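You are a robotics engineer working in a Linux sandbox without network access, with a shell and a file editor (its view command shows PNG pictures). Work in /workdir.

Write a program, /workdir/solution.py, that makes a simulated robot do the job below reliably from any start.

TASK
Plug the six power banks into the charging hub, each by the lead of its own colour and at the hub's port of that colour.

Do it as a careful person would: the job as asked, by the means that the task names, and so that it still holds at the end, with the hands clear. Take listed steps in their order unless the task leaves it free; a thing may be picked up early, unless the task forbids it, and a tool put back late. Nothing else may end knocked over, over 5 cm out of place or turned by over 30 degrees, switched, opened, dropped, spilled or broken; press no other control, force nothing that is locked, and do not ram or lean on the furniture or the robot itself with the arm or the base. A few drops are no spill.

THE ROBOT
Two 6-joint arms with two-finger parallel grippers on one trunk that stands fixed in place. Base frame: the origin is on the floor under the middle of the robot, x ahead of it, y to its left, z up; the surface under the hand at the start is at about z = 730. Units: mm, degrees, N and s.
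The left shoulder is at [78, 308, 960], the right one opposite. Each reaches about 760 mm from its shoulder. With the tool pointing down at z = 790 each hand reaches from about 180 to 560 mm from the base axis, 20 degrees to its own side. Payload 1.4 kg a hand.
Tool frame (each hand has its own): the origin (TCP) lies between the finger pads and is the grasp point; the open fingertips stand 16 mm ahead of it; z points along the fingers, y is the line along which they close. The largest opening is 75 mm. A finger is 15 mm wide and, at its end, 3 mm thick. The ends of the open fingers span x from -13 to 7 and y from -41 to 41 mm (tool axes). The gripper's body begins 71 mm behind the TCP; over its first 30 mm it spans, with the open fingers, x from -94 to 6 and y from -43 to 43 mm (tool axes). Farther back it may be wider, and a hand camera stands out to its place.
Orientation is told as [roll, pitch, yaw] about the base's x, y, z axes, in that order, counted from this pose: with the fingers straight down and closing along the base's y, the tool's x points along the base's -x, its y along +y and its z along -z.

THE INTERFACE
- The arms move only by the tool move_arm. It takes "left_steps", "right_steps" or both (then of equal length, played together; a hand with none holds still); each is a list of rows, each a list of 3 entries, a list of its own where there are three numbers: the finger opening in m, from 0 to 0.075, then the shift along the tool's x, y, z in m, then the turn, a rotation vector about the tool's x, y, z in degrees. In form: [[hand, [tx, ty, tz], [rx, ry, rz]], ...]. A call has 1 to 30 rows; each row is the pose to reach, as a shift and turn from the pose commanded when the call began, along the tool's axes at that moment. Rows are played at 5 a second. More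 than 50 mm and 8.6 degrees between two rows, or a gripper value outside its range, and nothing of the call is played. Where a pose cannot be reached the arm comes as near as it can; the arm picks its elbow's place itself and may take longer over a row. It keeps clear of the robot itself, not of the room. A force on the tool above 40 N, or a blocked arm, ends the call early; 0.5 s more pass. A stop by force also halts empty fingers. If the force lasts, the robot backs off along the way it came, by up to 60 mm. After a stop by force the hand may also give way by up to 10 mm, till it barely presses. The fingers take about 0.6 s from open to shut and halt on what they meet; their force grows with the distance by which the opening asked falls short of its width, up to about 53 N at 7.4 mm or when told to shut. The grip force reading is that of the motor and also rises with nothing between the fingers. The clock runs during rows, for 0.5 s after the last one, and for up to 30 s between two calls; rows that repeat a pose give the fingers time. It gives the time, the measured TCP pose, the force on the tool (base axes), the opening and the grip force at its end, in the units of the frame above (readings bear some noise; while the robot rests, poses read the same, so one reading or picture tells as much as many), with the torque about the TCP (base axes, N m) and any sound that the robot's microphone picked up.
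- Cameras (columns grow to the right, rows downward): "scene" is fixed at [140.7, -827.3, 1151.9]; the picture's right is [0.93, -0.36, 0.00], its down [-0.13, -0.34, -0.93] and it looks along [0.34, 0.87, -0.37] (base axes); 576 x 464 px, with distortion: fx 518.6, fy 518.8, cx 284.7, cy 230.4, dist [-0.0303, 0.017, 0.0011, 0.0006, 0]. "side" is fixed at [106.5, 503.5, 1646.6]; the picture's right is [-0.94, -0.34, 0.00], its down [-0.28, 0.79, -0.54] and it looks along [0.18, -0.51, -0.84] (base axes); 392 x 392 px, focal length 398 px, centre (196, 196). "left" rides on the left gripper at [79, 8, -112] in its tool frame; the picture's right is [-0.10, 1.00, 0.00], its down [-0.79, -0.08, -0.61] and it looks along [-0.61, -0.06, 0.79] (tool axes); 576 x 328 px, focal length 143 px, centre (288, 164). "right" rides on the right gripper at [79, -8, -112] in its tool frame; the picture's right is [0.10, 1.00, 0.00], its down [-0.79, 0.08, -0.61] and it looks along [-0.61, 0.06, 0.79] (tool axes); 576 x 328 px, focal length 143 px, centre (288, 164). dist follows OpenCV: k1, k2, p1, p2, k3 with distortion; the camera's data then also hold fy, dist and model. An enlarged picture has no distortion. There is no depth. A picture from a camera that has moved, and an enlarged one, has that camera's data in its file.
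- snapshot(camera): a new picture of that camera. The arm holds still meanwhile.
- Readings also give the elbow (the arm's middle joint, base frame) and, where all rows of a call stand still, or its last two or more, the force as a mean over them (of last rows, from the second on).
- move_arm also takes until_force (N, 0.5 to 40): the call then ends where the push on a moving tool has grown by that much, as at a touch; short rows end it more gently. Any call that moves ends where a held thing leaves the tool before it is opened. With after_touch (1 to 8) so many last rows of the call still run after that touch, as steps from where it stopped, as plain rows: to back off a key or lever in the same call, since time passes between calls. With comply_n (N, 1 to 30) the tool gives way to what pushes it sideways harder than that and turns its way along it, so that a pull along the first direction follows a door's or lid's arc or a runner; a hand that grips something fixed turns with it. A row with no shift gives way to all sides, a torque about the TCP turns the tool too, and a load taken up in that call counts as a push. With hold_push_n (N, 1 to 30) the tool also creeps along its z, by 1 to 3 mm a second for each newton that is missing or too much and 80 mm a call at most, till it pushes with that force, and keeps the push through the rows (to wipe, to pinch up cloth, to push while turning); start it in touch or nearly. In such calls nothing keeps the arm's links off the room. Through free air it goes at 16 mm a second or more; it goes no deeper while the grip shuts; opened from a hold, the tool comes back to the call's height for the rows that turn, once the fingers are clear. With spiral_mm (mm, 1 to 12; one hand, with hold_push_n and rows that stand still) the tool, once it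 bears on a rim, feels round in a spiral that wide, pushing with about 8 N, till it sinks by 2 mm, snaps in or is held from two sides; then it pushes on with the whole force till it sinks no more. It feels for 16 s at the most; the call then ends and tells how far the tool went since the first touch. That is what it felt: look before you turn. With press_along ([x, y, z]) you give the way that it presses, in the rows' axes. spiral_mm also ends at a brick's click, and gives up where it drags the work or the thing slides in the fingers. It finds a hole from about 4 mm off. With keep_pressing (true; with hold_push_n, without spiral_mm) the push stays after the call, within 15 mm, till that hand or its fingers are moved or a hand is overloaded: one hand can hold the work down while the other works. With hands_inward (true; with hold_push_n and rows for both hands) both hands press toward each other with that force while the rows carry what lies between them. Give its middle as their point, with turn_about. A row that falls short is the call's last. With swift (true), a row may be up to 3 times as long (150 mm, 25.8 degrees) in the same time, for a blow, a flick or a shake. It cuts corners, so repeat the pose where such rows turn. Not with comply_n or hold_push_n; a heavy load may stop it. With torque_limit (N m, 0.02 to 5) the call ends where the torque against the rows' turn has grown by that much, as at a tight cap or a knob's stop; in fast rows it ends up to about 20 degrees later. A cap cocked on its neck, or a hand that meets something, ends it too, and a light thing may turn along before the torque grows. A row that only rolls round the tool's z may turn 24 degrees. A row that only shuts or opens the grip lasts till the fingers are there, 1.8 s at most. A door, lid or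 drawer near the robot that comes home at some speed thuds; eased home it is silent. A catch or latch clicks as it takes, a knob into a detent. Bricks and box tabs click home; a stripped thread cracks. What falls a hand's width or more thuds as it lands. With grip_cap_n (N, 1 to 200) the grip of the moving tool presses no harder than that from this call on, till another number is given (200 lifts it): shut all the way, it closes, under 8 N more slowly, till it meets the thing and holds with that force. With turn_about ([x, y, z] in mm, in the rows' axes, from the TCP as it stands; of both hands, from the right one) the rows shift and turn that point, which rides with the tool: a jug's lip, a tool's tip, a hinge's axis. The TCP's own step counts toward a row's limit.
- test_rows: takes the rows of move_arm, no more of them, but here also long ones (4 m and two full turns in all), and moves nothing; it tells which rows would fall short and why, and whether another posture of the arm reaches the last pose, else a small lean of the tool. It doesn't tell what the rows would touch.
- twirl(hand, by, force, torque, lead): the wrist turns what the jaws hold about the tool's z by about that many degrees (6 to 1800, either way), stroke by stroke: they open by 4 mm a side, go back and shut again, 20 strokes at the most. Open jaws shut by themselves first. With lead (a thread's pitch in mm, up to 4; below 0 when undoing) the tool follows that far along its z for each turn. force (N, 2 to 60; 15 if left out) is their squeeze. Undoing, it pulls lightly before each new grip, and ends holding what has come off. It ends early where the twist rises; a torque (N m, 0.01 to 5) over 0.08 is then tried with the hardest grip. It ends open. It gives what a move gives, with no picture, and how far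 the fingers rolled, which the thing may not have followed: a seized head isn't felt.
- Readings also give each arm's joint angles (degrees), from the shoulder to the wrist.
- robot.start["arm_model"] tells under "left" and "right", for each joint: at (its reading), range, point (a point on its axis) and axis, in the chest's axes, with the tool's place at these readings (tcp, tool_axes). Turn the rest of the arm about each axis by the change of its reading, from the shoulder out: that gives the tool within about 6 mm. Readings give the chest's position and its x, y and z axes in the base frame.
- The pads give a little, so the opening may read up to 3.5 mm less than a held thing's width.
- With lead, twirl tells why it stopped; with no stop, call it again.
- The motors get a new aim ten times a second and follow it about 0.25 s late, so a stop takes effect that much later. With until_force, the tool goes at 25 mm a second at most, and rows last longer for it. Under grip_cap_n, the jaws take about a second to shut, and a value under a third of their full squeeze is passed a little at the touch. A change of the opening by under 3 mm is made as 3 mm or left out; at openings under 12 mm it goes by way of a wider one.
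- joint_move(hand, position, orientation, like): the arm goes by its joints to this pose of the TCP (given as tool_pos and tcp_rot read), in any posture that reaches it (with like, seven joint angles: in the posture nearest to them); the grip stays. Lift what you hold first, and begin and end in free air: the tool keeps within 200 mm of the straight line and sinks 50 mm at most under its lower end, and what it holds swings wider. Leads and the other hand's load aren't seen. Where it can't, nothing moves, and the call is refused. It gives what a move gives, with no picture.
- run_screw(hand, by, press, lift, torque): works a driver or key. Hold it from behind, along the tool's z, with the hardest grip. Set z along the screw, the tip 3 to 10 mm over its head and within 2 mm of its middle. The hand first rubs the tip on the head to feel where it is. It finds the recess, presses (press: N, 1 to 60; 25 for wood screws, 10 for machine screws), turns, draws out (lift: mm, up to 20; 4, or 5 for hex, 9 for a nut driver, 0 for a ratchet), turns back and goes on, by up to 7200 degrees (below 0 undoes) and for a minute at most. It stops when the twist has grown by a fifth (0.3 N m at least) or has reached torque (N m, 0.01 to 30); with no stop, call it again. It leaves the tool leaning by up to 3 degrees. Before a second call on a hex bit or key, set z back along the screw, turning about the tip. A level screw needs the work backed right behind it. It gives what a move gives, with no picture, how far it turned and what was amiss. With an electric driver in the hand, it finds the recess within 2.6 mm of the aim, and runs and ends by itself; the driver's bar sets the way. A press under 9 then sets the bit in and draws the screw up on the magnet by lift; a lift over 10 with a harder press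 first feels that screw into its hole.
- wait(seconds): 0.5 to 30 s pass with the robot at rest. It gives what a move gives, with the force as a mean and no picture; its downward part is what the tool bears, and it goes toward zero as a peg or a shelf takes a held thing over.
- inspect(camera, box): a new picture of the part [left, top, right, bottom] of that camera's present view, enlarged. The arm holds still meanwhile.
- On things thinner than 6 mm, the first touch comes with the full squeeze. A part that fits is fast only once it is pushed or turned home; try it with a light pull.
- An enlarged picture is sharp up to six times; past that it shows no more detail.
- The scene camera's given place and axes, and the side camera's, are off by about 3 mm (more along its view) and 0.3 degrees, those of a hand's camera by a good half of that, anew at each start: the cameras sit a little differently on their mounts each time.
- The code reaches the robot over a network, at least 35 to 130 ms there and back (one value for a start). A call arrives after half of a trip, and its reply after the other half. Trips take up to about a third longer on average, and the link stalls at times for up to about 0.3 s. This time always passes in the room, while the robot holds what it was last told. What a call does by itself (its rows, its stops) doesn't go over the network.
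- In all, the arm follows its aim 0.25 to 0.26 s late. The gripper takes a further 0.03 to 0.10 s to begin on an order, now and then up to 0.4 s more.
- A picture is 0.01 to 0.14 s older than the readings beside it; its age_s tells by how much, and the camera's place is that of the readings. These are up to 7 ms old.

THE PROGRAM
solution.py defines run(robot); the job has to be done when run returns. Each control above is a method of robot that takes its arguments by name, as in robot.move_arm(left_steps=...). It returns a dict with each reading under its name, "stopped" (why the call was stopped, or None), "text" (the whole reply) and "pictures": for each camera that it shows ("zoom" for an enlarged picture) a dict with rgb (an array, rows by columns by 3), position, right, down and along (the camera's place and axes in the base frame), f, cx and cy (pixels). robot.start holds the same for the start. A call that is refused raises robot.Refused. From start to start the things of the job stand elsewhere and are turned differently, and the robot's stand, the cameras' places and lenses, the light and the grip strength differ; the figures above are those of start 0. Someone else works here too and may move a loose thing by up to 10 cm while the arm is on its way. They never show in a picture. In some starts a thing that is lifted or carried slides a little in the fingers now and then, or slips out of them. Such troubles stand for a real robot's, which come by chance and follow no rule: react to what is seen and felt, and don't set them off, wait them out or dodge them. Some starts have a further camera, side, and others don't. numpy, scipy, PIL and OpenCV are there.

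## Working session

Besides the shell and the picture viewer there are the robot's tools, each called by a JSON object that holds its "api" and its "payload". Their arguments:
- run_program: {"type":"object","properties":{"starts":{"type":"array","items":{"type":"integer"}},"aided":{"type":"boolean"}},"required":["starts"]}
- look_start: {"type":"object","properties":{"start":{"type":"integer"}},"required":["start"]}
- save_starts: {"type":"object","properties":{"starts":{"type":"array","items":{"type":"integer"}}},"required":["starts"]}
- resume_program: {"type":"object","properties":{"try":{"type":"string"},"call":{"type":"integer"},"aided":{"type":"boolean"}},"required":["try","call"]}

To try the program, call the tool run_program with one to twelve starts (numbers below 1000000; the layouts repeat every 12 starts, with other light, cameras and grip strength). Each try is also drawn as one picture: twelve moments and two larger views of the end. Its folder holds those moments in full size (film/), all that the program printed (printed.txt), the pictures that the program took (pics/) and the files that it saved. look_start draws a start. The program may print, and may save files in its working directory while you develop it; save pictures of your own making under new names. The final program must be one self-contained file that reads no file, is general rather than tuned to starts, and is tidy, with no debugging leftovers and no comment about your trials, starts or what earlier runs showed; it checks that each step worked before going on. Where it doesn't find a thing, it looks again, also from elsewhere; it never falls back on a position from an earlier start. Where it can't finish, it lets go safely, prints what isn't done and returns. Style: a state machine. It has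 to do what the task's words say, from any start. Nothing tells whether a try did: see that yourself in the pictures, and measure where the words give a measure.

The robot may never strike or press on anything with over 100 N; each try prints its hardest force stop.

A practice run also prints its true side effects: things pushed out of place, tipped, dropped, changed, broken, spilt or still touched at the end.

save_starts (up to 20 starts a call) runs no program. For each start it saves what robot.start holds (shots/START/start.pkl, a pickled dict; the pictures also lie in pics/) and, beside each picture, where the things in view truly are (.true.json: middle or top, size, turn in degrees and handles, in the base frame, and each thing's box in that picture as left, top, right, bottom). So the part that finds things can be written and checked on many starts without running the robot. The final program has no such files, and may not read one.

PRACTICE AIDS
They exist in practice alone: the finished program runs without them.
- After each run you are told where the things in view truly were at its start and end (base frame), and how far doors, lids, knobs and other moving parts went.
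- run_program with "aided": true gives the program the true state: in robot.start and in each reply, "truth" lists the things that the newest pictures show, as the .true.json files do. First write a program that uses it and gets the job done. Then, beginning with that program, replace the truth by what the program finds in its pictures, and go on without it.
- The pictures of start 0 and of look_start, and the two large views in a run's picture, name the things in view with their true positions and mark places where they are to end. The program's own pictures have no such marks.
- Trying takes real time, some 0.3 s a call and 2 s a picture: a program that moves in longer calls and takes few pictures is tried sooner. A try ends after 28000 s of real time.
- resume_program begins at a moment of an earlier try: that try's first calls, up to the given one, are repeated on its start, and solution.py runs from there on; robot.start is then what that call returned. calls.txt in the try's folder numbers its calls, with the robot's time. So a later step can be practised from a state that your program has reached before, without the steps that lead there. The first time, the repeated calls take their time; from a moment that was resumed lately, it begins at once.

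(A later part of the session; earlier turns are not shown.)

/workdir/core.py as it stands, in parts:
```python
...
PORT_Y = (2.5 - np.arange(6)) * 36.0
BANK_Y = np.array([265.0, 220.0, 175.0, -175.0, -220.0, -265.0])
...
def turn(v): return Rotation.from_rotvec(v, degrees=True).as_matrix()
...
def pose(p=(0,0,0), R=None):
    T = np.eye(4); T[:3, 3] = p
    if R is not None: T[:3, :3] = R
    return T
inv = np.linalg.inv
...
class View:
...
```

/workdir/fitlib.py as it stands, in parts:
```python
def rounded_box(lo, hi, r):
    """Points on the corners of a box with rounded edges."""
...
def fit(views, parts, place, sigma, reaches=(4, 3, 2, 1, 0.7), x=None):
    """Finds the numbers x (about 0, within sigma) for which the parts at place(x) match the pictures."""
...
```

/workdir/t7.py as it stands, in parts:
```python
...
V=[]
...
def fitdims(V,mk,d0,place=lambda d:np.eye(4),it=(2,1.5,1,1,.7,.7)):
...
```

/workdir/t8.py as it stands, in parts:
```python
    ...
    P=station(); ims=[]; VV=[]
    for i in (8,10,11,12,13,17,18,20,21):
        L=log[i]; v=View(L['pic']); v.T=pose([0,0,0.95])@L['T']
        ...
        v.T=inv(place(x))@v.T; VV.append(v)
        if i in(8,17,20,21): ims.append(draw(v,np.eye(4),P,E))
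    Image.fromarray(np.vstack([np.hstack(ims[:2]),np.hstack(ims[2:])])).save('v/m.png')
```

View /workdir/v/m.png

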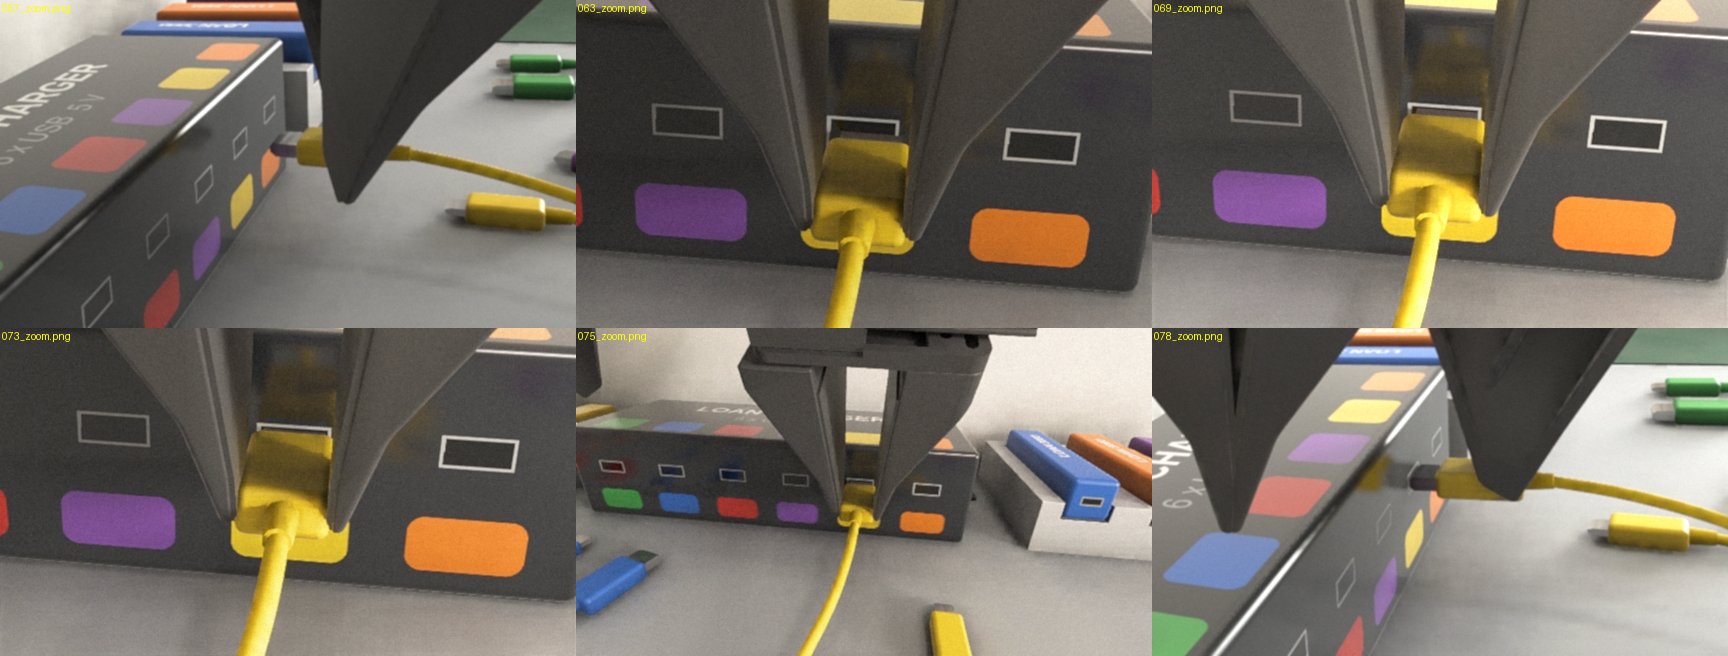

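```bash
cd /workdir; sed -i 's/for i in (8,10,11,12,13,17,18,20,21):/for i in (7,10,12,15,16,17,18,19,20):/; s/if i in(8,17,20,21)/if i in(7,17,18,19)/' t8.py; python3 t8.py
```

```text
7 [ 0.01 -0.5   1.2   0.03  0.27  0.09] 635 0.18292289138263235 0.10782361030578613
10 [ 0.64 -0.76  2.    0.08  0.54  0.18] 497 0.2289148662939311 0.10016965866088867
12 [-2.59  1.01  3.24 -0.04  0.63 -0.51] 539 0.2200293138380111 0.09903597831726074
15 [-0.04  0.72  0.97 -0.06  0.23 -0.16] 687 0.1950717623874199 0.10658431053161621
16 [0.1  0.14 0.69 0.05 0.12 0.03] 199 0.4825035222531049 0.0657355785369873
17 [-0.72 -0.78  3.16 -0.32  0.98 -0.2 ] 426 0.27019569490165934 0.0871429443359375
18 [ 0.31  0.58  1.06 -0.07  0.3  -0.11] 697 0.1895913012678 0.1049802303314209
19 [ 0.34  0.54  0.73 -0.04  0.16 -0.03] 217 0.5730520721101272 0.06741786003112793
20 [-0.92 -0.9   3.24 -0.26  0.99 -0.21] 407 0.27955109599249245 0.09272265434265137
```

View /workdir/v/m.png

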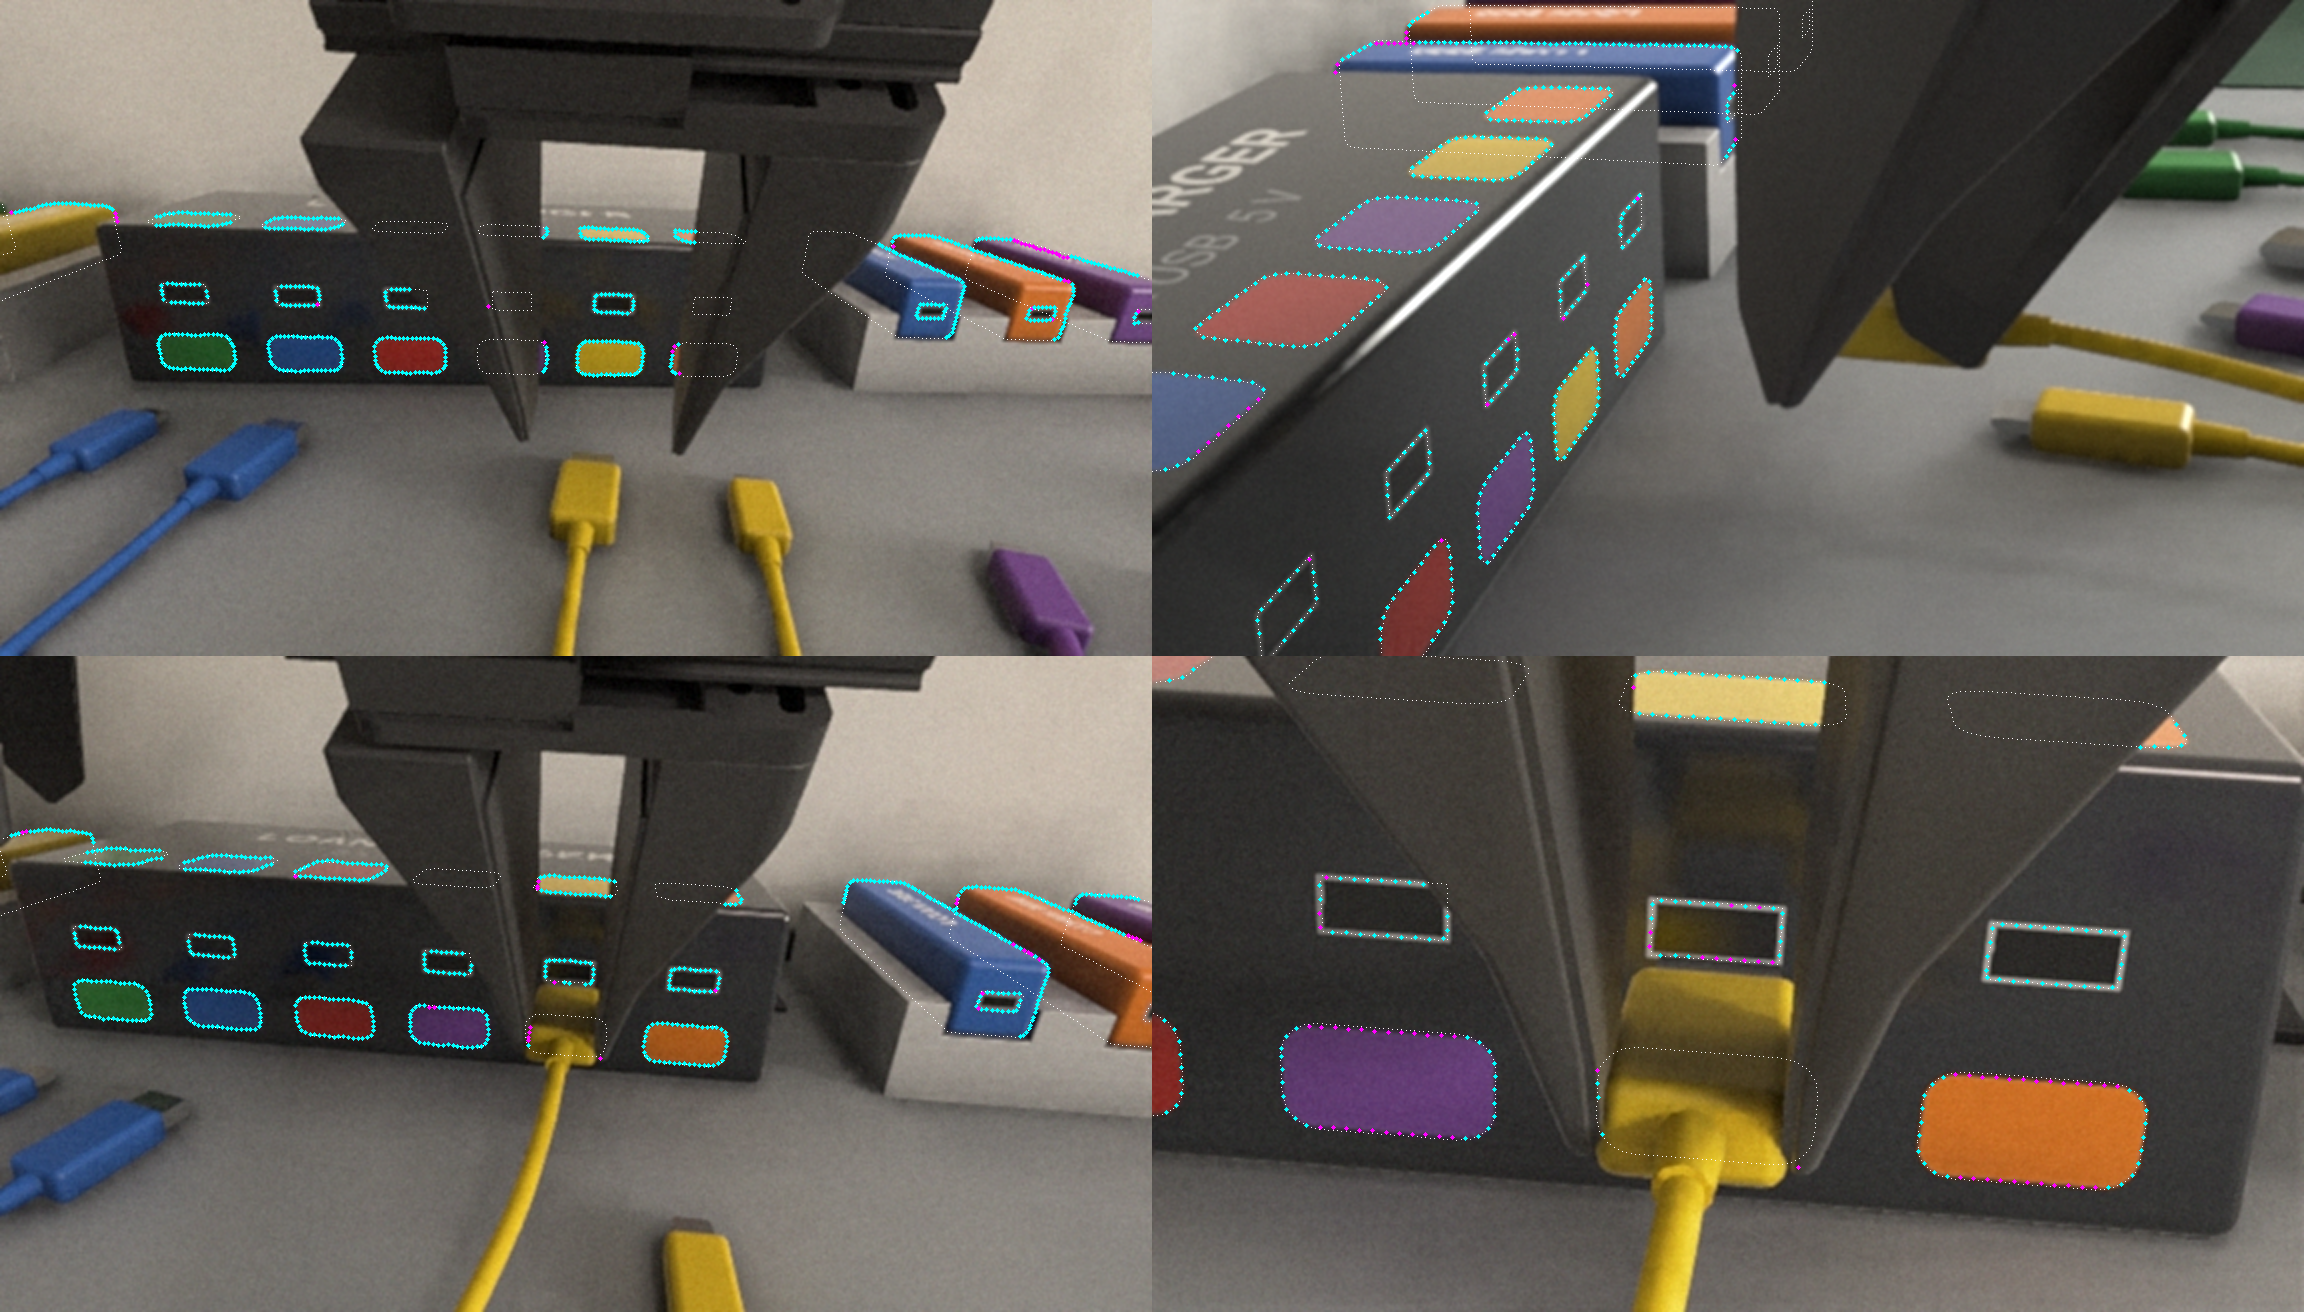

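```bash
cd /workdir; cat > t9.py <<'EOF'
from t7 import *
import t7
for v in V: v.T=pose([0,0,0.95])@v.T
log=pickle.load(open('runs/007_start0/log.pkl','rb'))
W=[]
for i in (7,10,12,15,16,17,18,19,20):
    L=log[i]; v=View(L['pic']); v.T=pose([0,0,0.95])@L['T']; W.append(v)
log2=pickle.load(open('runs/006_start0/log.pkl','rb'))
for L in log2[-2:]:
    v=View(L['pic']); v.T=pose([0,0,0.95])@L['T']; W.append(v)
bo=[0,3,2,4,1,5]
R=lambda y,w,z,h,r,x=0:rounded_box([x,y-w/2,z-h/2],[x,y+w/2,z+h/2],r)
mk=dict(
 front=lambda d:[dict(solid=R(y,d[0],d[2],d[1],d[3]),colour=c) for y,c in zip(PORT_Y,order)],
 top=lambda d:[dict(solid=rounded_box([d[2]-d[1]/2,y-d[0]/2,d[3]],[d[2]+d[1]/2,y+d[0]/2,d[3]],d[4]),colour=c) for y,c in zip(PORT_Y,order)],
 rim=lambda d:[dict(solid=R(y,d[0],d[2],d[1],.2,d[3]),colour=None) for y in PORT_Y],
 port=lambda d:[dict(solid=R(y,d[0],d[2],d[1],.2,d[3]),colour=c,sign=-1) for y,c in zip(BANK_Y,bo)],
 bank=lambda d:[dict(solid=rounded_box([d[3],y-d[0]/2,d[1]],[d[4],y+d[0]/2,d[2]],d[5]),colour=c,keep=lambda X:(X[:,2]>34)|(X[:,0]<1.5)) for y,c in zip(BANK_Y,bo)])
D=dict(front=[24.3,13.2,11.8,4.3],top=[24.3,19.2,15,54.85,4.3],rim=[13.8,6.6,33,0],port=[11.3,5.6,33,0],bank=[23,21.5,44.5,0,94,2.5])
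def regamma(v,g):
    lin=cv2.GaussianBlur((v.rgb/v.gain/160).astype(np.float32)**g*160/g,(0,0),0.6)
    v.chroma=lin.max(2)-lin.min(2); v.tints={}
if __name__=='__main__':
  for g in (1,1.6,2.2):
    for v in V+W: regamma(v,g)
    print('gamma',g)
    P=sum((mk[k](D[k]) for k in mk),[]); m=[]
    for v in V+W:
        c=v.T[:3,3]; place=lambda x:pose(x[:3])@pose(c,turn(x[3:]))@pose(-c)
        x,E,r=fit([v],P,place,[3,3,3,.7,.7,.7],(3,2,1,.7)); v.T=inv(place(x))@v.T; m.append(np.median(abs(r)))
    print(np.mean(m[:len(V)]),np.array(m[len(V):]))
    for name,S in(('R lo',[v for v in V[:11]]),('L lo',V[11:]),('R hi',[W[4],W[7],W[10]]),('L hi',[W[5],W[8]])):
        print(name,end=' '); fitdims(S,mk['front'],D['front'],it=(1,.7))
  for k in mk: print(k,end=' '); D[k]=fitdims(V+W,mk[k],D[k],it=(1,.7))
EOF
python3 t9.py
```

```text
gamma 1
0.15040832251091005 [0.18 0.19 0.18 0.16 0.4  0.25 0.15 0.54 0.25 0.14 0.14]
R lo [24.39 13.37 11.83  4.23] 2723 0.071
L lo [24.55 13.46 11.83  4.36] 3705 0.087
R hi [24.29 12.88 11.78  3.62] 367 0.056
L hi [24.78 13.08 11.84  3.72] 214 0.038
gamma 1.6
0.16042944513952173 [0.19 0.24 0.26 0.2  0.43 0.25 0.2  0.5  0.27 0.16 0.18]
R lo [23.95 12.87 11.82  3.94] 2667 0.06
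L lo [24.03 12.88 11.8   4.07] 3620 0.062
R hi [24.14 12.7  11.78  3.51] 363 0.042
L hi [24.31 12.78 11.85  3.55] 208 0.031
gamma 2.2
0.25161795340629667 [0.2  0.28 0.27 0.2  0.5  0.29 0.23 0.55 0.29 0.23 0.24]
R lo [23.63 12.57 11.84  3.74] 2495 0.072
L lo [23.66 12.51 11.78  3.9 ] 3515 0.086
R hi [24.05 12.58 11.77  3.45] 351 0.038
L hi [23.93 12.57 11.88  3.4 ] 191 0.035
front [23.68 12.54 11.81  3.8 ] 7352 0.082
top [23.84 18.44 15.   54.84  3.85] 7362 0.084
rim [13.84  6.53 32.98 -0.07] 3899 0.076
port [10.62  4.96 32.93 -0.05] 1176 0.15
bank [23.42 21.4  44.57  0.09 94.42  2.92] 6467 0.164
```

```bash
cd /workdir && ls -la && cat core.py
```

```text
total 192
drwxr-xr-x  7 agent agent  4096 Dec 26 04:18 .
drwxr-xr-x 22 root  root   4096 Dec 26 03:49 ..
-rw-r--r--  1 agent agent 15968 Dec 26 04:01 ba.pkl
-rw-r--r--  1 agent agent 12340 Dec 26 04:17 core.py
-rw-r--r--  1 agent agent  5964 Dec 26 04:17 fitlib.py
-rw-r--r--  1 agent agent   953 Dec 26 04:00 hue.py
-rw-r--r--  1 agent agent    37 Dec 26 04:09 last.sh
-rw-r--r--  1 agent agent  1136 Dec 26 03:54 lib0.py
-rw-r--r--  1 agent agent  1138 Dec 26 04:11 mkres.py
-rw-r--r--  1 agent agent   717 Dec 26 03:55 mont.py
drwxr-xr-x  2 agent agent  4096 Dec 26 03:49 pics
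-rw-r--r--  1 agent agent  3133 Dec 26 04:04 pnp.pkl
drwxr-xr-x 10 agent agent  4096 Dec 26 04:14 runs
drwxr-xr-x 14 agent agent  4096 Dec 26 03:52 shots
-rw-r--r--  1 agent agent 53888 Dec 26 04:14 solution.py
drwxr-xr-x  3 agent agent  4096 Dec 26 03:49 start0
-rw-r--r--  1 agent agent   454 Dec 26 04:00 t1.py
-rw-r--r--  1 agent agent  1860 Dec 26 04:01 t2.py
-rw-r--r--  1 agent agent  2752 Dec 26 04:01 t3.py
-rw-r--r--  1 agent agent  1226 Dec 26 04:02 t4.py
-rw-r--r--  1 agent agent  1598 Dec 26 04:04 t5.py
-rw-r--r--  1 agent agent  1956 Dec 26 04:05 t6.py
-rw-r--r--  1 agent agent  2508 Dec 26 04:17 t7.py
-rw-r--r--  1 agent agent  1321 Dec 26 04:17 t8.py
-rw-r--r--  1 agent agent  1998 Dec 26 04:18 t9.py
drwxr-xr-x  2 agent agent  4096 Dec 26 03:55 v
-rw-r--r--  1 agent agent  1751 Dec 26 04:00 vis0.py
import numpy as np, cv2, pickle, time
from scipy.spatial.transform import Rotation
from scipy.optimize import least_squares

NAMES = ('red', 'orange', 'yellow', 'green', 'blue', 'purple')
HUES = np.array([2.0, 23.0, 46.0, 124.0, 221.0, 275.0])
PORT_Y = (2.5 - np.arange(6)) * 36.0
BANK_Y = np.array([265.0, 220.0, 175.0, -175.0, -220.0, -265.0])
PORT_Z = 32.0
DOWN = np.diag([-1.0, 1.0, -1.0])
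JOINTS = [0, 1, 3, 4, 5, 6]

def turn(v): return Rotation.from_rotvec(v, degrees=True).as_matrix()
def turn_of(R): return Rotation.from_matrix(R).as_rotvec(degrees=True)
def euler(roll=0.0, pitch=0.0, yaw=0.0): return Rotation.from_euler('xyz', [roll, pitch, yaw], degrees=True).as_matrix()
def angles(R): return Rotation.from_matrix(R[:3,:3]).as_euler('xyz', degrees=True)
def pose(p=(0,0,0), R=None):
    T = np.eye(4); T[:3, 3] = p
    if R is not None: T[:3, :3] = R
    return T
inv = np.linalg.inv
def carry(T, X): return np.asarray(X) @ T[:3, :3].T + T[:3, 3]
def tool(p, tilt=25.0, yaw=0.0, roll=0.0): return pose(p, euler(0,0,yaw) @ euler(roll) @ euler(0, -tilt) @ DOWN)

class Chain:
    def __init__(self, model, chest):
        self.zero = np.array(model['at'])[JOINTS]
        self.limits = np.array(model['range'])[JOINTS]
        self.points = carry(chest, np.array(model['point'])[JOINTS])
        axes = np.array(model['axis'])[JOINTS] @ chest[:3, :3].T
        self.axes = axes / np.linalg.norm(axes, axis=1, keepdims=True)
        self.home = chest @ pose(model['tcp'], Rotation.from_matrix(np.array(model['tool_axes']).T).as_matrix())
    def forward(self, q):
        turns = turn(self.axes * (q - self.zero)[:, None])
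        T = np.eye(4); axes = []; points = []
        for R, a, p in zip(turns, self.axes, self.points):
            axes.append(T[:3, :3] @ a); points.append(carry(T, p))
            T = T @ pose(p - R @ p, R)
        return T @ self.home, np.array(axes), np.array(points)
    def solve(self, goal, q):
        q = np.array(q, float)
        for _ in range(40):
            T, axes, points = self.forward(q)
            err = np.r_[goal[:3, 3] - T[:3, 3], 4 * turn_of(goal[:3, :3] @ T[:3, :3].T)]
            if np.linalg.norm(err) < 0.02: break
            J = np.r_[np.radians(np.cross(axes, T[:3, 3] - points).T), 4 * axes.T]
            step = np.linalg.solve(J.T @ J + 0.02 * np.eye(6), J.T @ err)
            q = np.clip(q + step * min(1, 20 / np.abs(step).max()), self.limits[:, 0], self.limits[:, 1])
        return q, np.linalg.norm(err)

class View:
    def __init__(self, pic, gain=None):
        self.rgb = pic['rgb']; self.f, self.cx, self.cy = pic['f'], pic['cx'], pic['cy']
        self.read = pose(pic['position'], Rotation.from_matrix(np.stack([pic['right'], pic['down'], pic['along']], 1)).as_matrix())
        self.T = self.read
        img = self.rgb.astype(np.float32)
        if gain is None:
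            hi, lo = img.max(2), img.min(2)
            grey = img[(hi > 60) & (hi < 235) & (hi - lo < 0.3 * hi)]
            gain = np.median(grey / grey.mean(1, keepdims=True), 0)
        self.gain = gain
        self.img = cv2.GaussianBlur(img / gain, (0, 0), 0.6)
        hsv = cv2.cvtColor(self.img / 255, cv2.COLOR_RGB2HSV)
        self.chroma = self.img.max(2) - self.img.min(2); self.hue = hsv[..., 0]; self.tints = {}
        off = np.abs((hsv[..., :1] - HUES + 180) % 360 - 180)
        self.kind = np.where((hsv[..., 1] > 0.3) & (self.chroma > 28) & (off.min(2) < 25), off.argmin(2), -1)
    def project(self, X, T=None):
        c = carry(inv(self.T if T is None else T), X)
        return c[..., :2] / np.maximum(c[..., 2:], 1.0) * self.f + [self.cx, self.cy]
    def rays(self, uv):
        uv = np.asarray(uv, float)
        d = np.concatenate([(uv - [self.cx, self.cy]) / self.f, np.ones(uv.shape[:-1] + (1,))], -1)
        return d @ self.T[:3, :3].T
    def on_level(self, uv, z):
        d = self.rays(uv)
        return self.T[:3, 3] + d * (z - self.T[2, 3]) / np.minimum(d[..., 2:], -1e-3)
    def blobs(self):
        out = []
        for c in range(6):
            n, lab, st, _ = cv2.connectedComponentsWithStats((self.kind == c).astype(np.uint8))
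            for i in range(1, n):
                x, y, w, h, area = st[i]
                if area < 25 or x < 3 or y < 3 or x + w > lab.shape[1] - 3 or y + h > lab.shape[0] - 3: continue
                win = np.s_[y - 3:y + h + 3, x - 3:x + w + 3]
                m = lab[win] == i
                wgt = np.clip((self.chroma[win] / np.percentile(self.chroma[win][m], 75) - 0.25) / 0.5, 0, 1)
                M = cv2.moments((wgt * cv2.dilate(m.astype(np.uint8), np.ones((5, 5)))).astype(np.float32))
                fill = M['m00'] ** 2 / (12 * np.sqrt(max(M['mu20'] * M['mu02'] - M['mu11'] ** 2, 1e-6)))
                if 0.985 < fill < 1.04: out.append((c, np.array([M['m10'], M['m01']]) / M['m00'] + [x - 3, y - 3], M['m00']))
        return out

LABELS = np.array([[0, y, 11.0] for y in PORT_Y] + [[14.6, y, 53.9] for y in PORT_Y])

class Hand:
    def __init__(self, rig, side):
        self.rig, self.side = rig, side
        s = rig.robot.start
        self.chain = Chain(s['arm_model'][side], pose(s['chest position'], np.array(s['chest axes']).T))
        self.dq = np.zeros(6); self.gap = 75.0
        v = View(s['pictures'][side]); self.gain = v.gain
        self.mount = inv(self.read()) @ v.read
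    def get(self, k): return np.array(self.rig.state[self.side + '_' + k])
    def q(self): return self.get('joint angles')[JOINTS]
    def read(self): return pose(self.get('tool_pos'), euler(*self.get('tcp_rot')) @ DOWN)
    def fix(self, q, dq=None):
        return inv(self.rig.station) @ self.chain.forward(q + (self.dq if dq is None else dq))[0] @ inv(self.chain.forward(q)[0])
    def true(self): return self.fix(self.q()) @ self.read()
    def as_read(self, T):
        q, miss = self.chain.solve(self.rig.station @ T, self.q() + self.dq)
        if miss > 1: print('unreachable', miss)
        return inv(self.fix(q - self.dq)) @ T
    def rows(self, T, n=None, step=40.0, gap=None):
        if gap is not None: self.gap = gap
        D = inv(self.read()) @ self.as_read(T)
        d, rv = D[:3, 3], turn_of(D[:3, :3])
        n = n or int(np.clip(np.ceil(max(np.linalg.norm(d) / step, np.linalg.norm(rv) / 7)), 1, 30))
        return [[self.gap / 1000, list(d * k / n / 1000), list(rv * k / n)] for k in range(1, n + 1)]
    def play(self, rows, **kw):
        r = self.rig.robot.move_arm(**{self.side + '_steps': rows}, **kw)
        self.rig.state = r
        return r
    def go(self, T, n=None, step=40.0, gap=None, **kw):
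        r = self.play(self.rows(T, n, step, gap), **kw)
        E = self.true()
        print(self.side[0], 'go', T[:3, 3].round(1), 'err', (E[:3, 3] - T[:3, 3]).round(1), turn_of(E[:3, :3] @ T[:3, :3].T).round(1), self.get('ft_force'), self.get('finger_gap'), r['stopped'] or '', r['t'])
        return r
    def settle(self, T, tol=1.0, tries=4, **kw):
        for _ in range(tries):
            self.go(T, **kw)
            if np.linalg.norm(self.true()[:3, 3] - T[:3, 3]) < tol: break
    def look(self, X=None, zoom=1.0):
        w, h = 576 / zoom, 328 / zoom
        if X is None: u, v = 288, 164
        else:
            c = carry(inv(self.true() @ self.mount), X); u, v = c[:2] / c[2] * 143 + [288, 164]
        l, t = np.clip(u - w / 2, 0, 576 - w), np.clip(v - h / 2, 0, 328 - h)
        r = self.rig.robot.inspect(camera=self.side, box=[int(l), int(t), int(l) + int(w), int(t) + int(h)])
        view = View(r['pictures']['zoom'], self.gain); view.q = self.q(); view.hand = self
        view.T = self.fix(view.q) @ view.read
        self.rig.log.append(dict(side=self.side, pic=r['pictures']['zoom'], state={k: v for k, v in self.rig.state.items() if k not in ('pictures', 'truth')}, dq=self.dq.copy(), station=self.rig.station.copy(), T=view.T, truth=r.get('truth'), tag=self.rig.tag))
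        return view

def match_labels(view, blobs):
    """Best assignment of blobs to the 12 labels; returns (T of camera in station frame, index pairs)."""
    uv = np.array([b[1] for b in blobs]); col = np.array([b[0] for b in blobs])
    G = view.on_level(uv, 11.0); best = (0,)
    for a in range(len(blobs)):
        for b in range(len(blobs)):
            d = G[a] - G[b]
            if d[1] <= abs(d[0]) * 1.5 or col[a] == col[b]: continue
            for n in range(2, 6):
                s = 36 * n / np.linalg.norm(d)
                if not 0.8 < s < 1.25: continue
                for i in range(6 - n):
                    # the camera's height is rescaled so that the two blobs lie n ports apart
                    R = euler(yaw=np.degrees(np.arctan2(d[0], d[1])))
                    T = pose(LABELS[i] + R @ (view.T[:3, 3] - G[a]) * s, R @ view.T[:3, :3])
                    scale = view.f / np.linalg.norm(LABELS[i] - T[:3, 3])
                    D = np.linalg.norm(view.project(LABELS, T)[:, None] - uv, axis=2) / scale
                    j = D.argmin(1); hit = D.min(1) < 8
                    both = hit[:6] & hit[6:]
                    score = hit.sum() + (both & (col[j[:6]] == col[j[6:]])).sum() - 3 * (both & (col[j[:6]] != col[j[6:]])).sum() - D.min(1)[hit].mean() / 8
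                    if score > best[0]: best = (score, T, np.nonzero(hit)[0], j[hit])
    return best

class Rig:
    def __init__(self, robot):
        self.robot, self.state = robot, robot.start
        self.station = pose([0, 0, 730.0]); self.log = []; self.tag = ''
        self.hands = {s: Hand(self, s) for s in ('left', 'right')}
        self.seen = []
    def calibrate(self):
        hands = list(self.hands.values())
        def res(v):
            self.station = pose(v[:3], euler(yaw=v[3])); out = [v[4:] / 2, [(v[2] - 730) / 3]]
            for view, X, uv in self.seen:
                dq = v[4:].reshape(2, 6)[hands.index(view.hand)]
                out.append(((view.project(X, view.hand.fix(view.q, dq) @ view.read) - uv) / view.f * 400).ravel())
            return np.concatenate(out)
        s = least_squares(res, np.r_[self.station[:3, 3], angles(self.station)[2], hands[0].dq, hands[1].dq], loss='soft_l1')
        res(s.x); hands[0].dq, hands[1].dq = s.x[4:].reshape(2, 6)
        print('calib', s.x.round(2), np.abs(s.fun[13:]).mean().round(2))
    def sight(self, view):
        blobs = view.blobs(); best = match_labels(view, blobs) if len(blobs) > 5 else (0,)
        if best[0] < 9: print('no hub', best[0]); return False
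        _, T, ks, js = best
        if not self.seen:
            S = self.station @ view.T @ inv(T); self.station = pose([S[0, 3], S[1, 3], 730], euler(yaw=angles(S)[2]))
            self.colours = {k % 6: blobs[j][0] for k, j in zip(ks, js)}
        self.seen.append((view, LABELS[ks], np.array([blobs[j][1] for j in js])))
        return True
    def refine(self, view, sigma=0.5):
        hand = view.hand; blobs = view.blobs(); X = []; uv = []
        for k, L in enumerate(LABELS):
            scale = view.f / np.linalg.norm(L - view.T[:3, 3])
            for c, u, a in blobs:
                if c == self.colours[k % 6] and np.linalg.norm(view.project(L) - u) < 7 * scale: X.append(L); uv.append(u)
        if len(X) < 3: print('few labels', len(X)); return
        before = hand.true()
        f = lambda dq: np.r_[((view.project(np.array(X), hand.fix(view.q, dq) @ view.read) - uv) / 0.15).ravel(), (dq - hand.dq) / sigma]
        s = least_squares(f, hand.dq, loss='cauchy', f_scale=2, x_scale=1.0) if False else least_squares(f, least_squares(f, hand.dq, loss='soft_l1').x, loss='cauchy', f_scale=2)
        hand.dq = s.x; view.T = hand.fix(view.q) @ view.read; self.log[-1]['T'] = view.T
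        print('refine', len(X), 'med', np.median(np.abs(s.fun[:-6]) * .15).round(2), 'moved', (hand.true()[:3, 3] - before[:3, 3]).round(2), 'dq', hand.dq.round(2))
    def survey(self):
        for side, sg in (('right', -1), ('left', 1)):
            h = self.hands[side]
            if not self.seen:
                h.go(tool([440, -80, 150], 35)); self.sight(h.look([530, 0, 20], 1.6)); self.calibrate()
            for p, tilt, yaw in (([-70, sg * 60, 120], 35, 0), ([-90, sg * 200, 130], 25, -sg * 20), ([-60, sg * 20, 90], 40, sg * 15)):
                h.go(tool(p, tilt, yaw)); self.sight(h.look([0, 0, 25], 2))
            self.calibrate()
            h.go(inv(self.station) @ tool([330, sg * 400, 930], 10))
```

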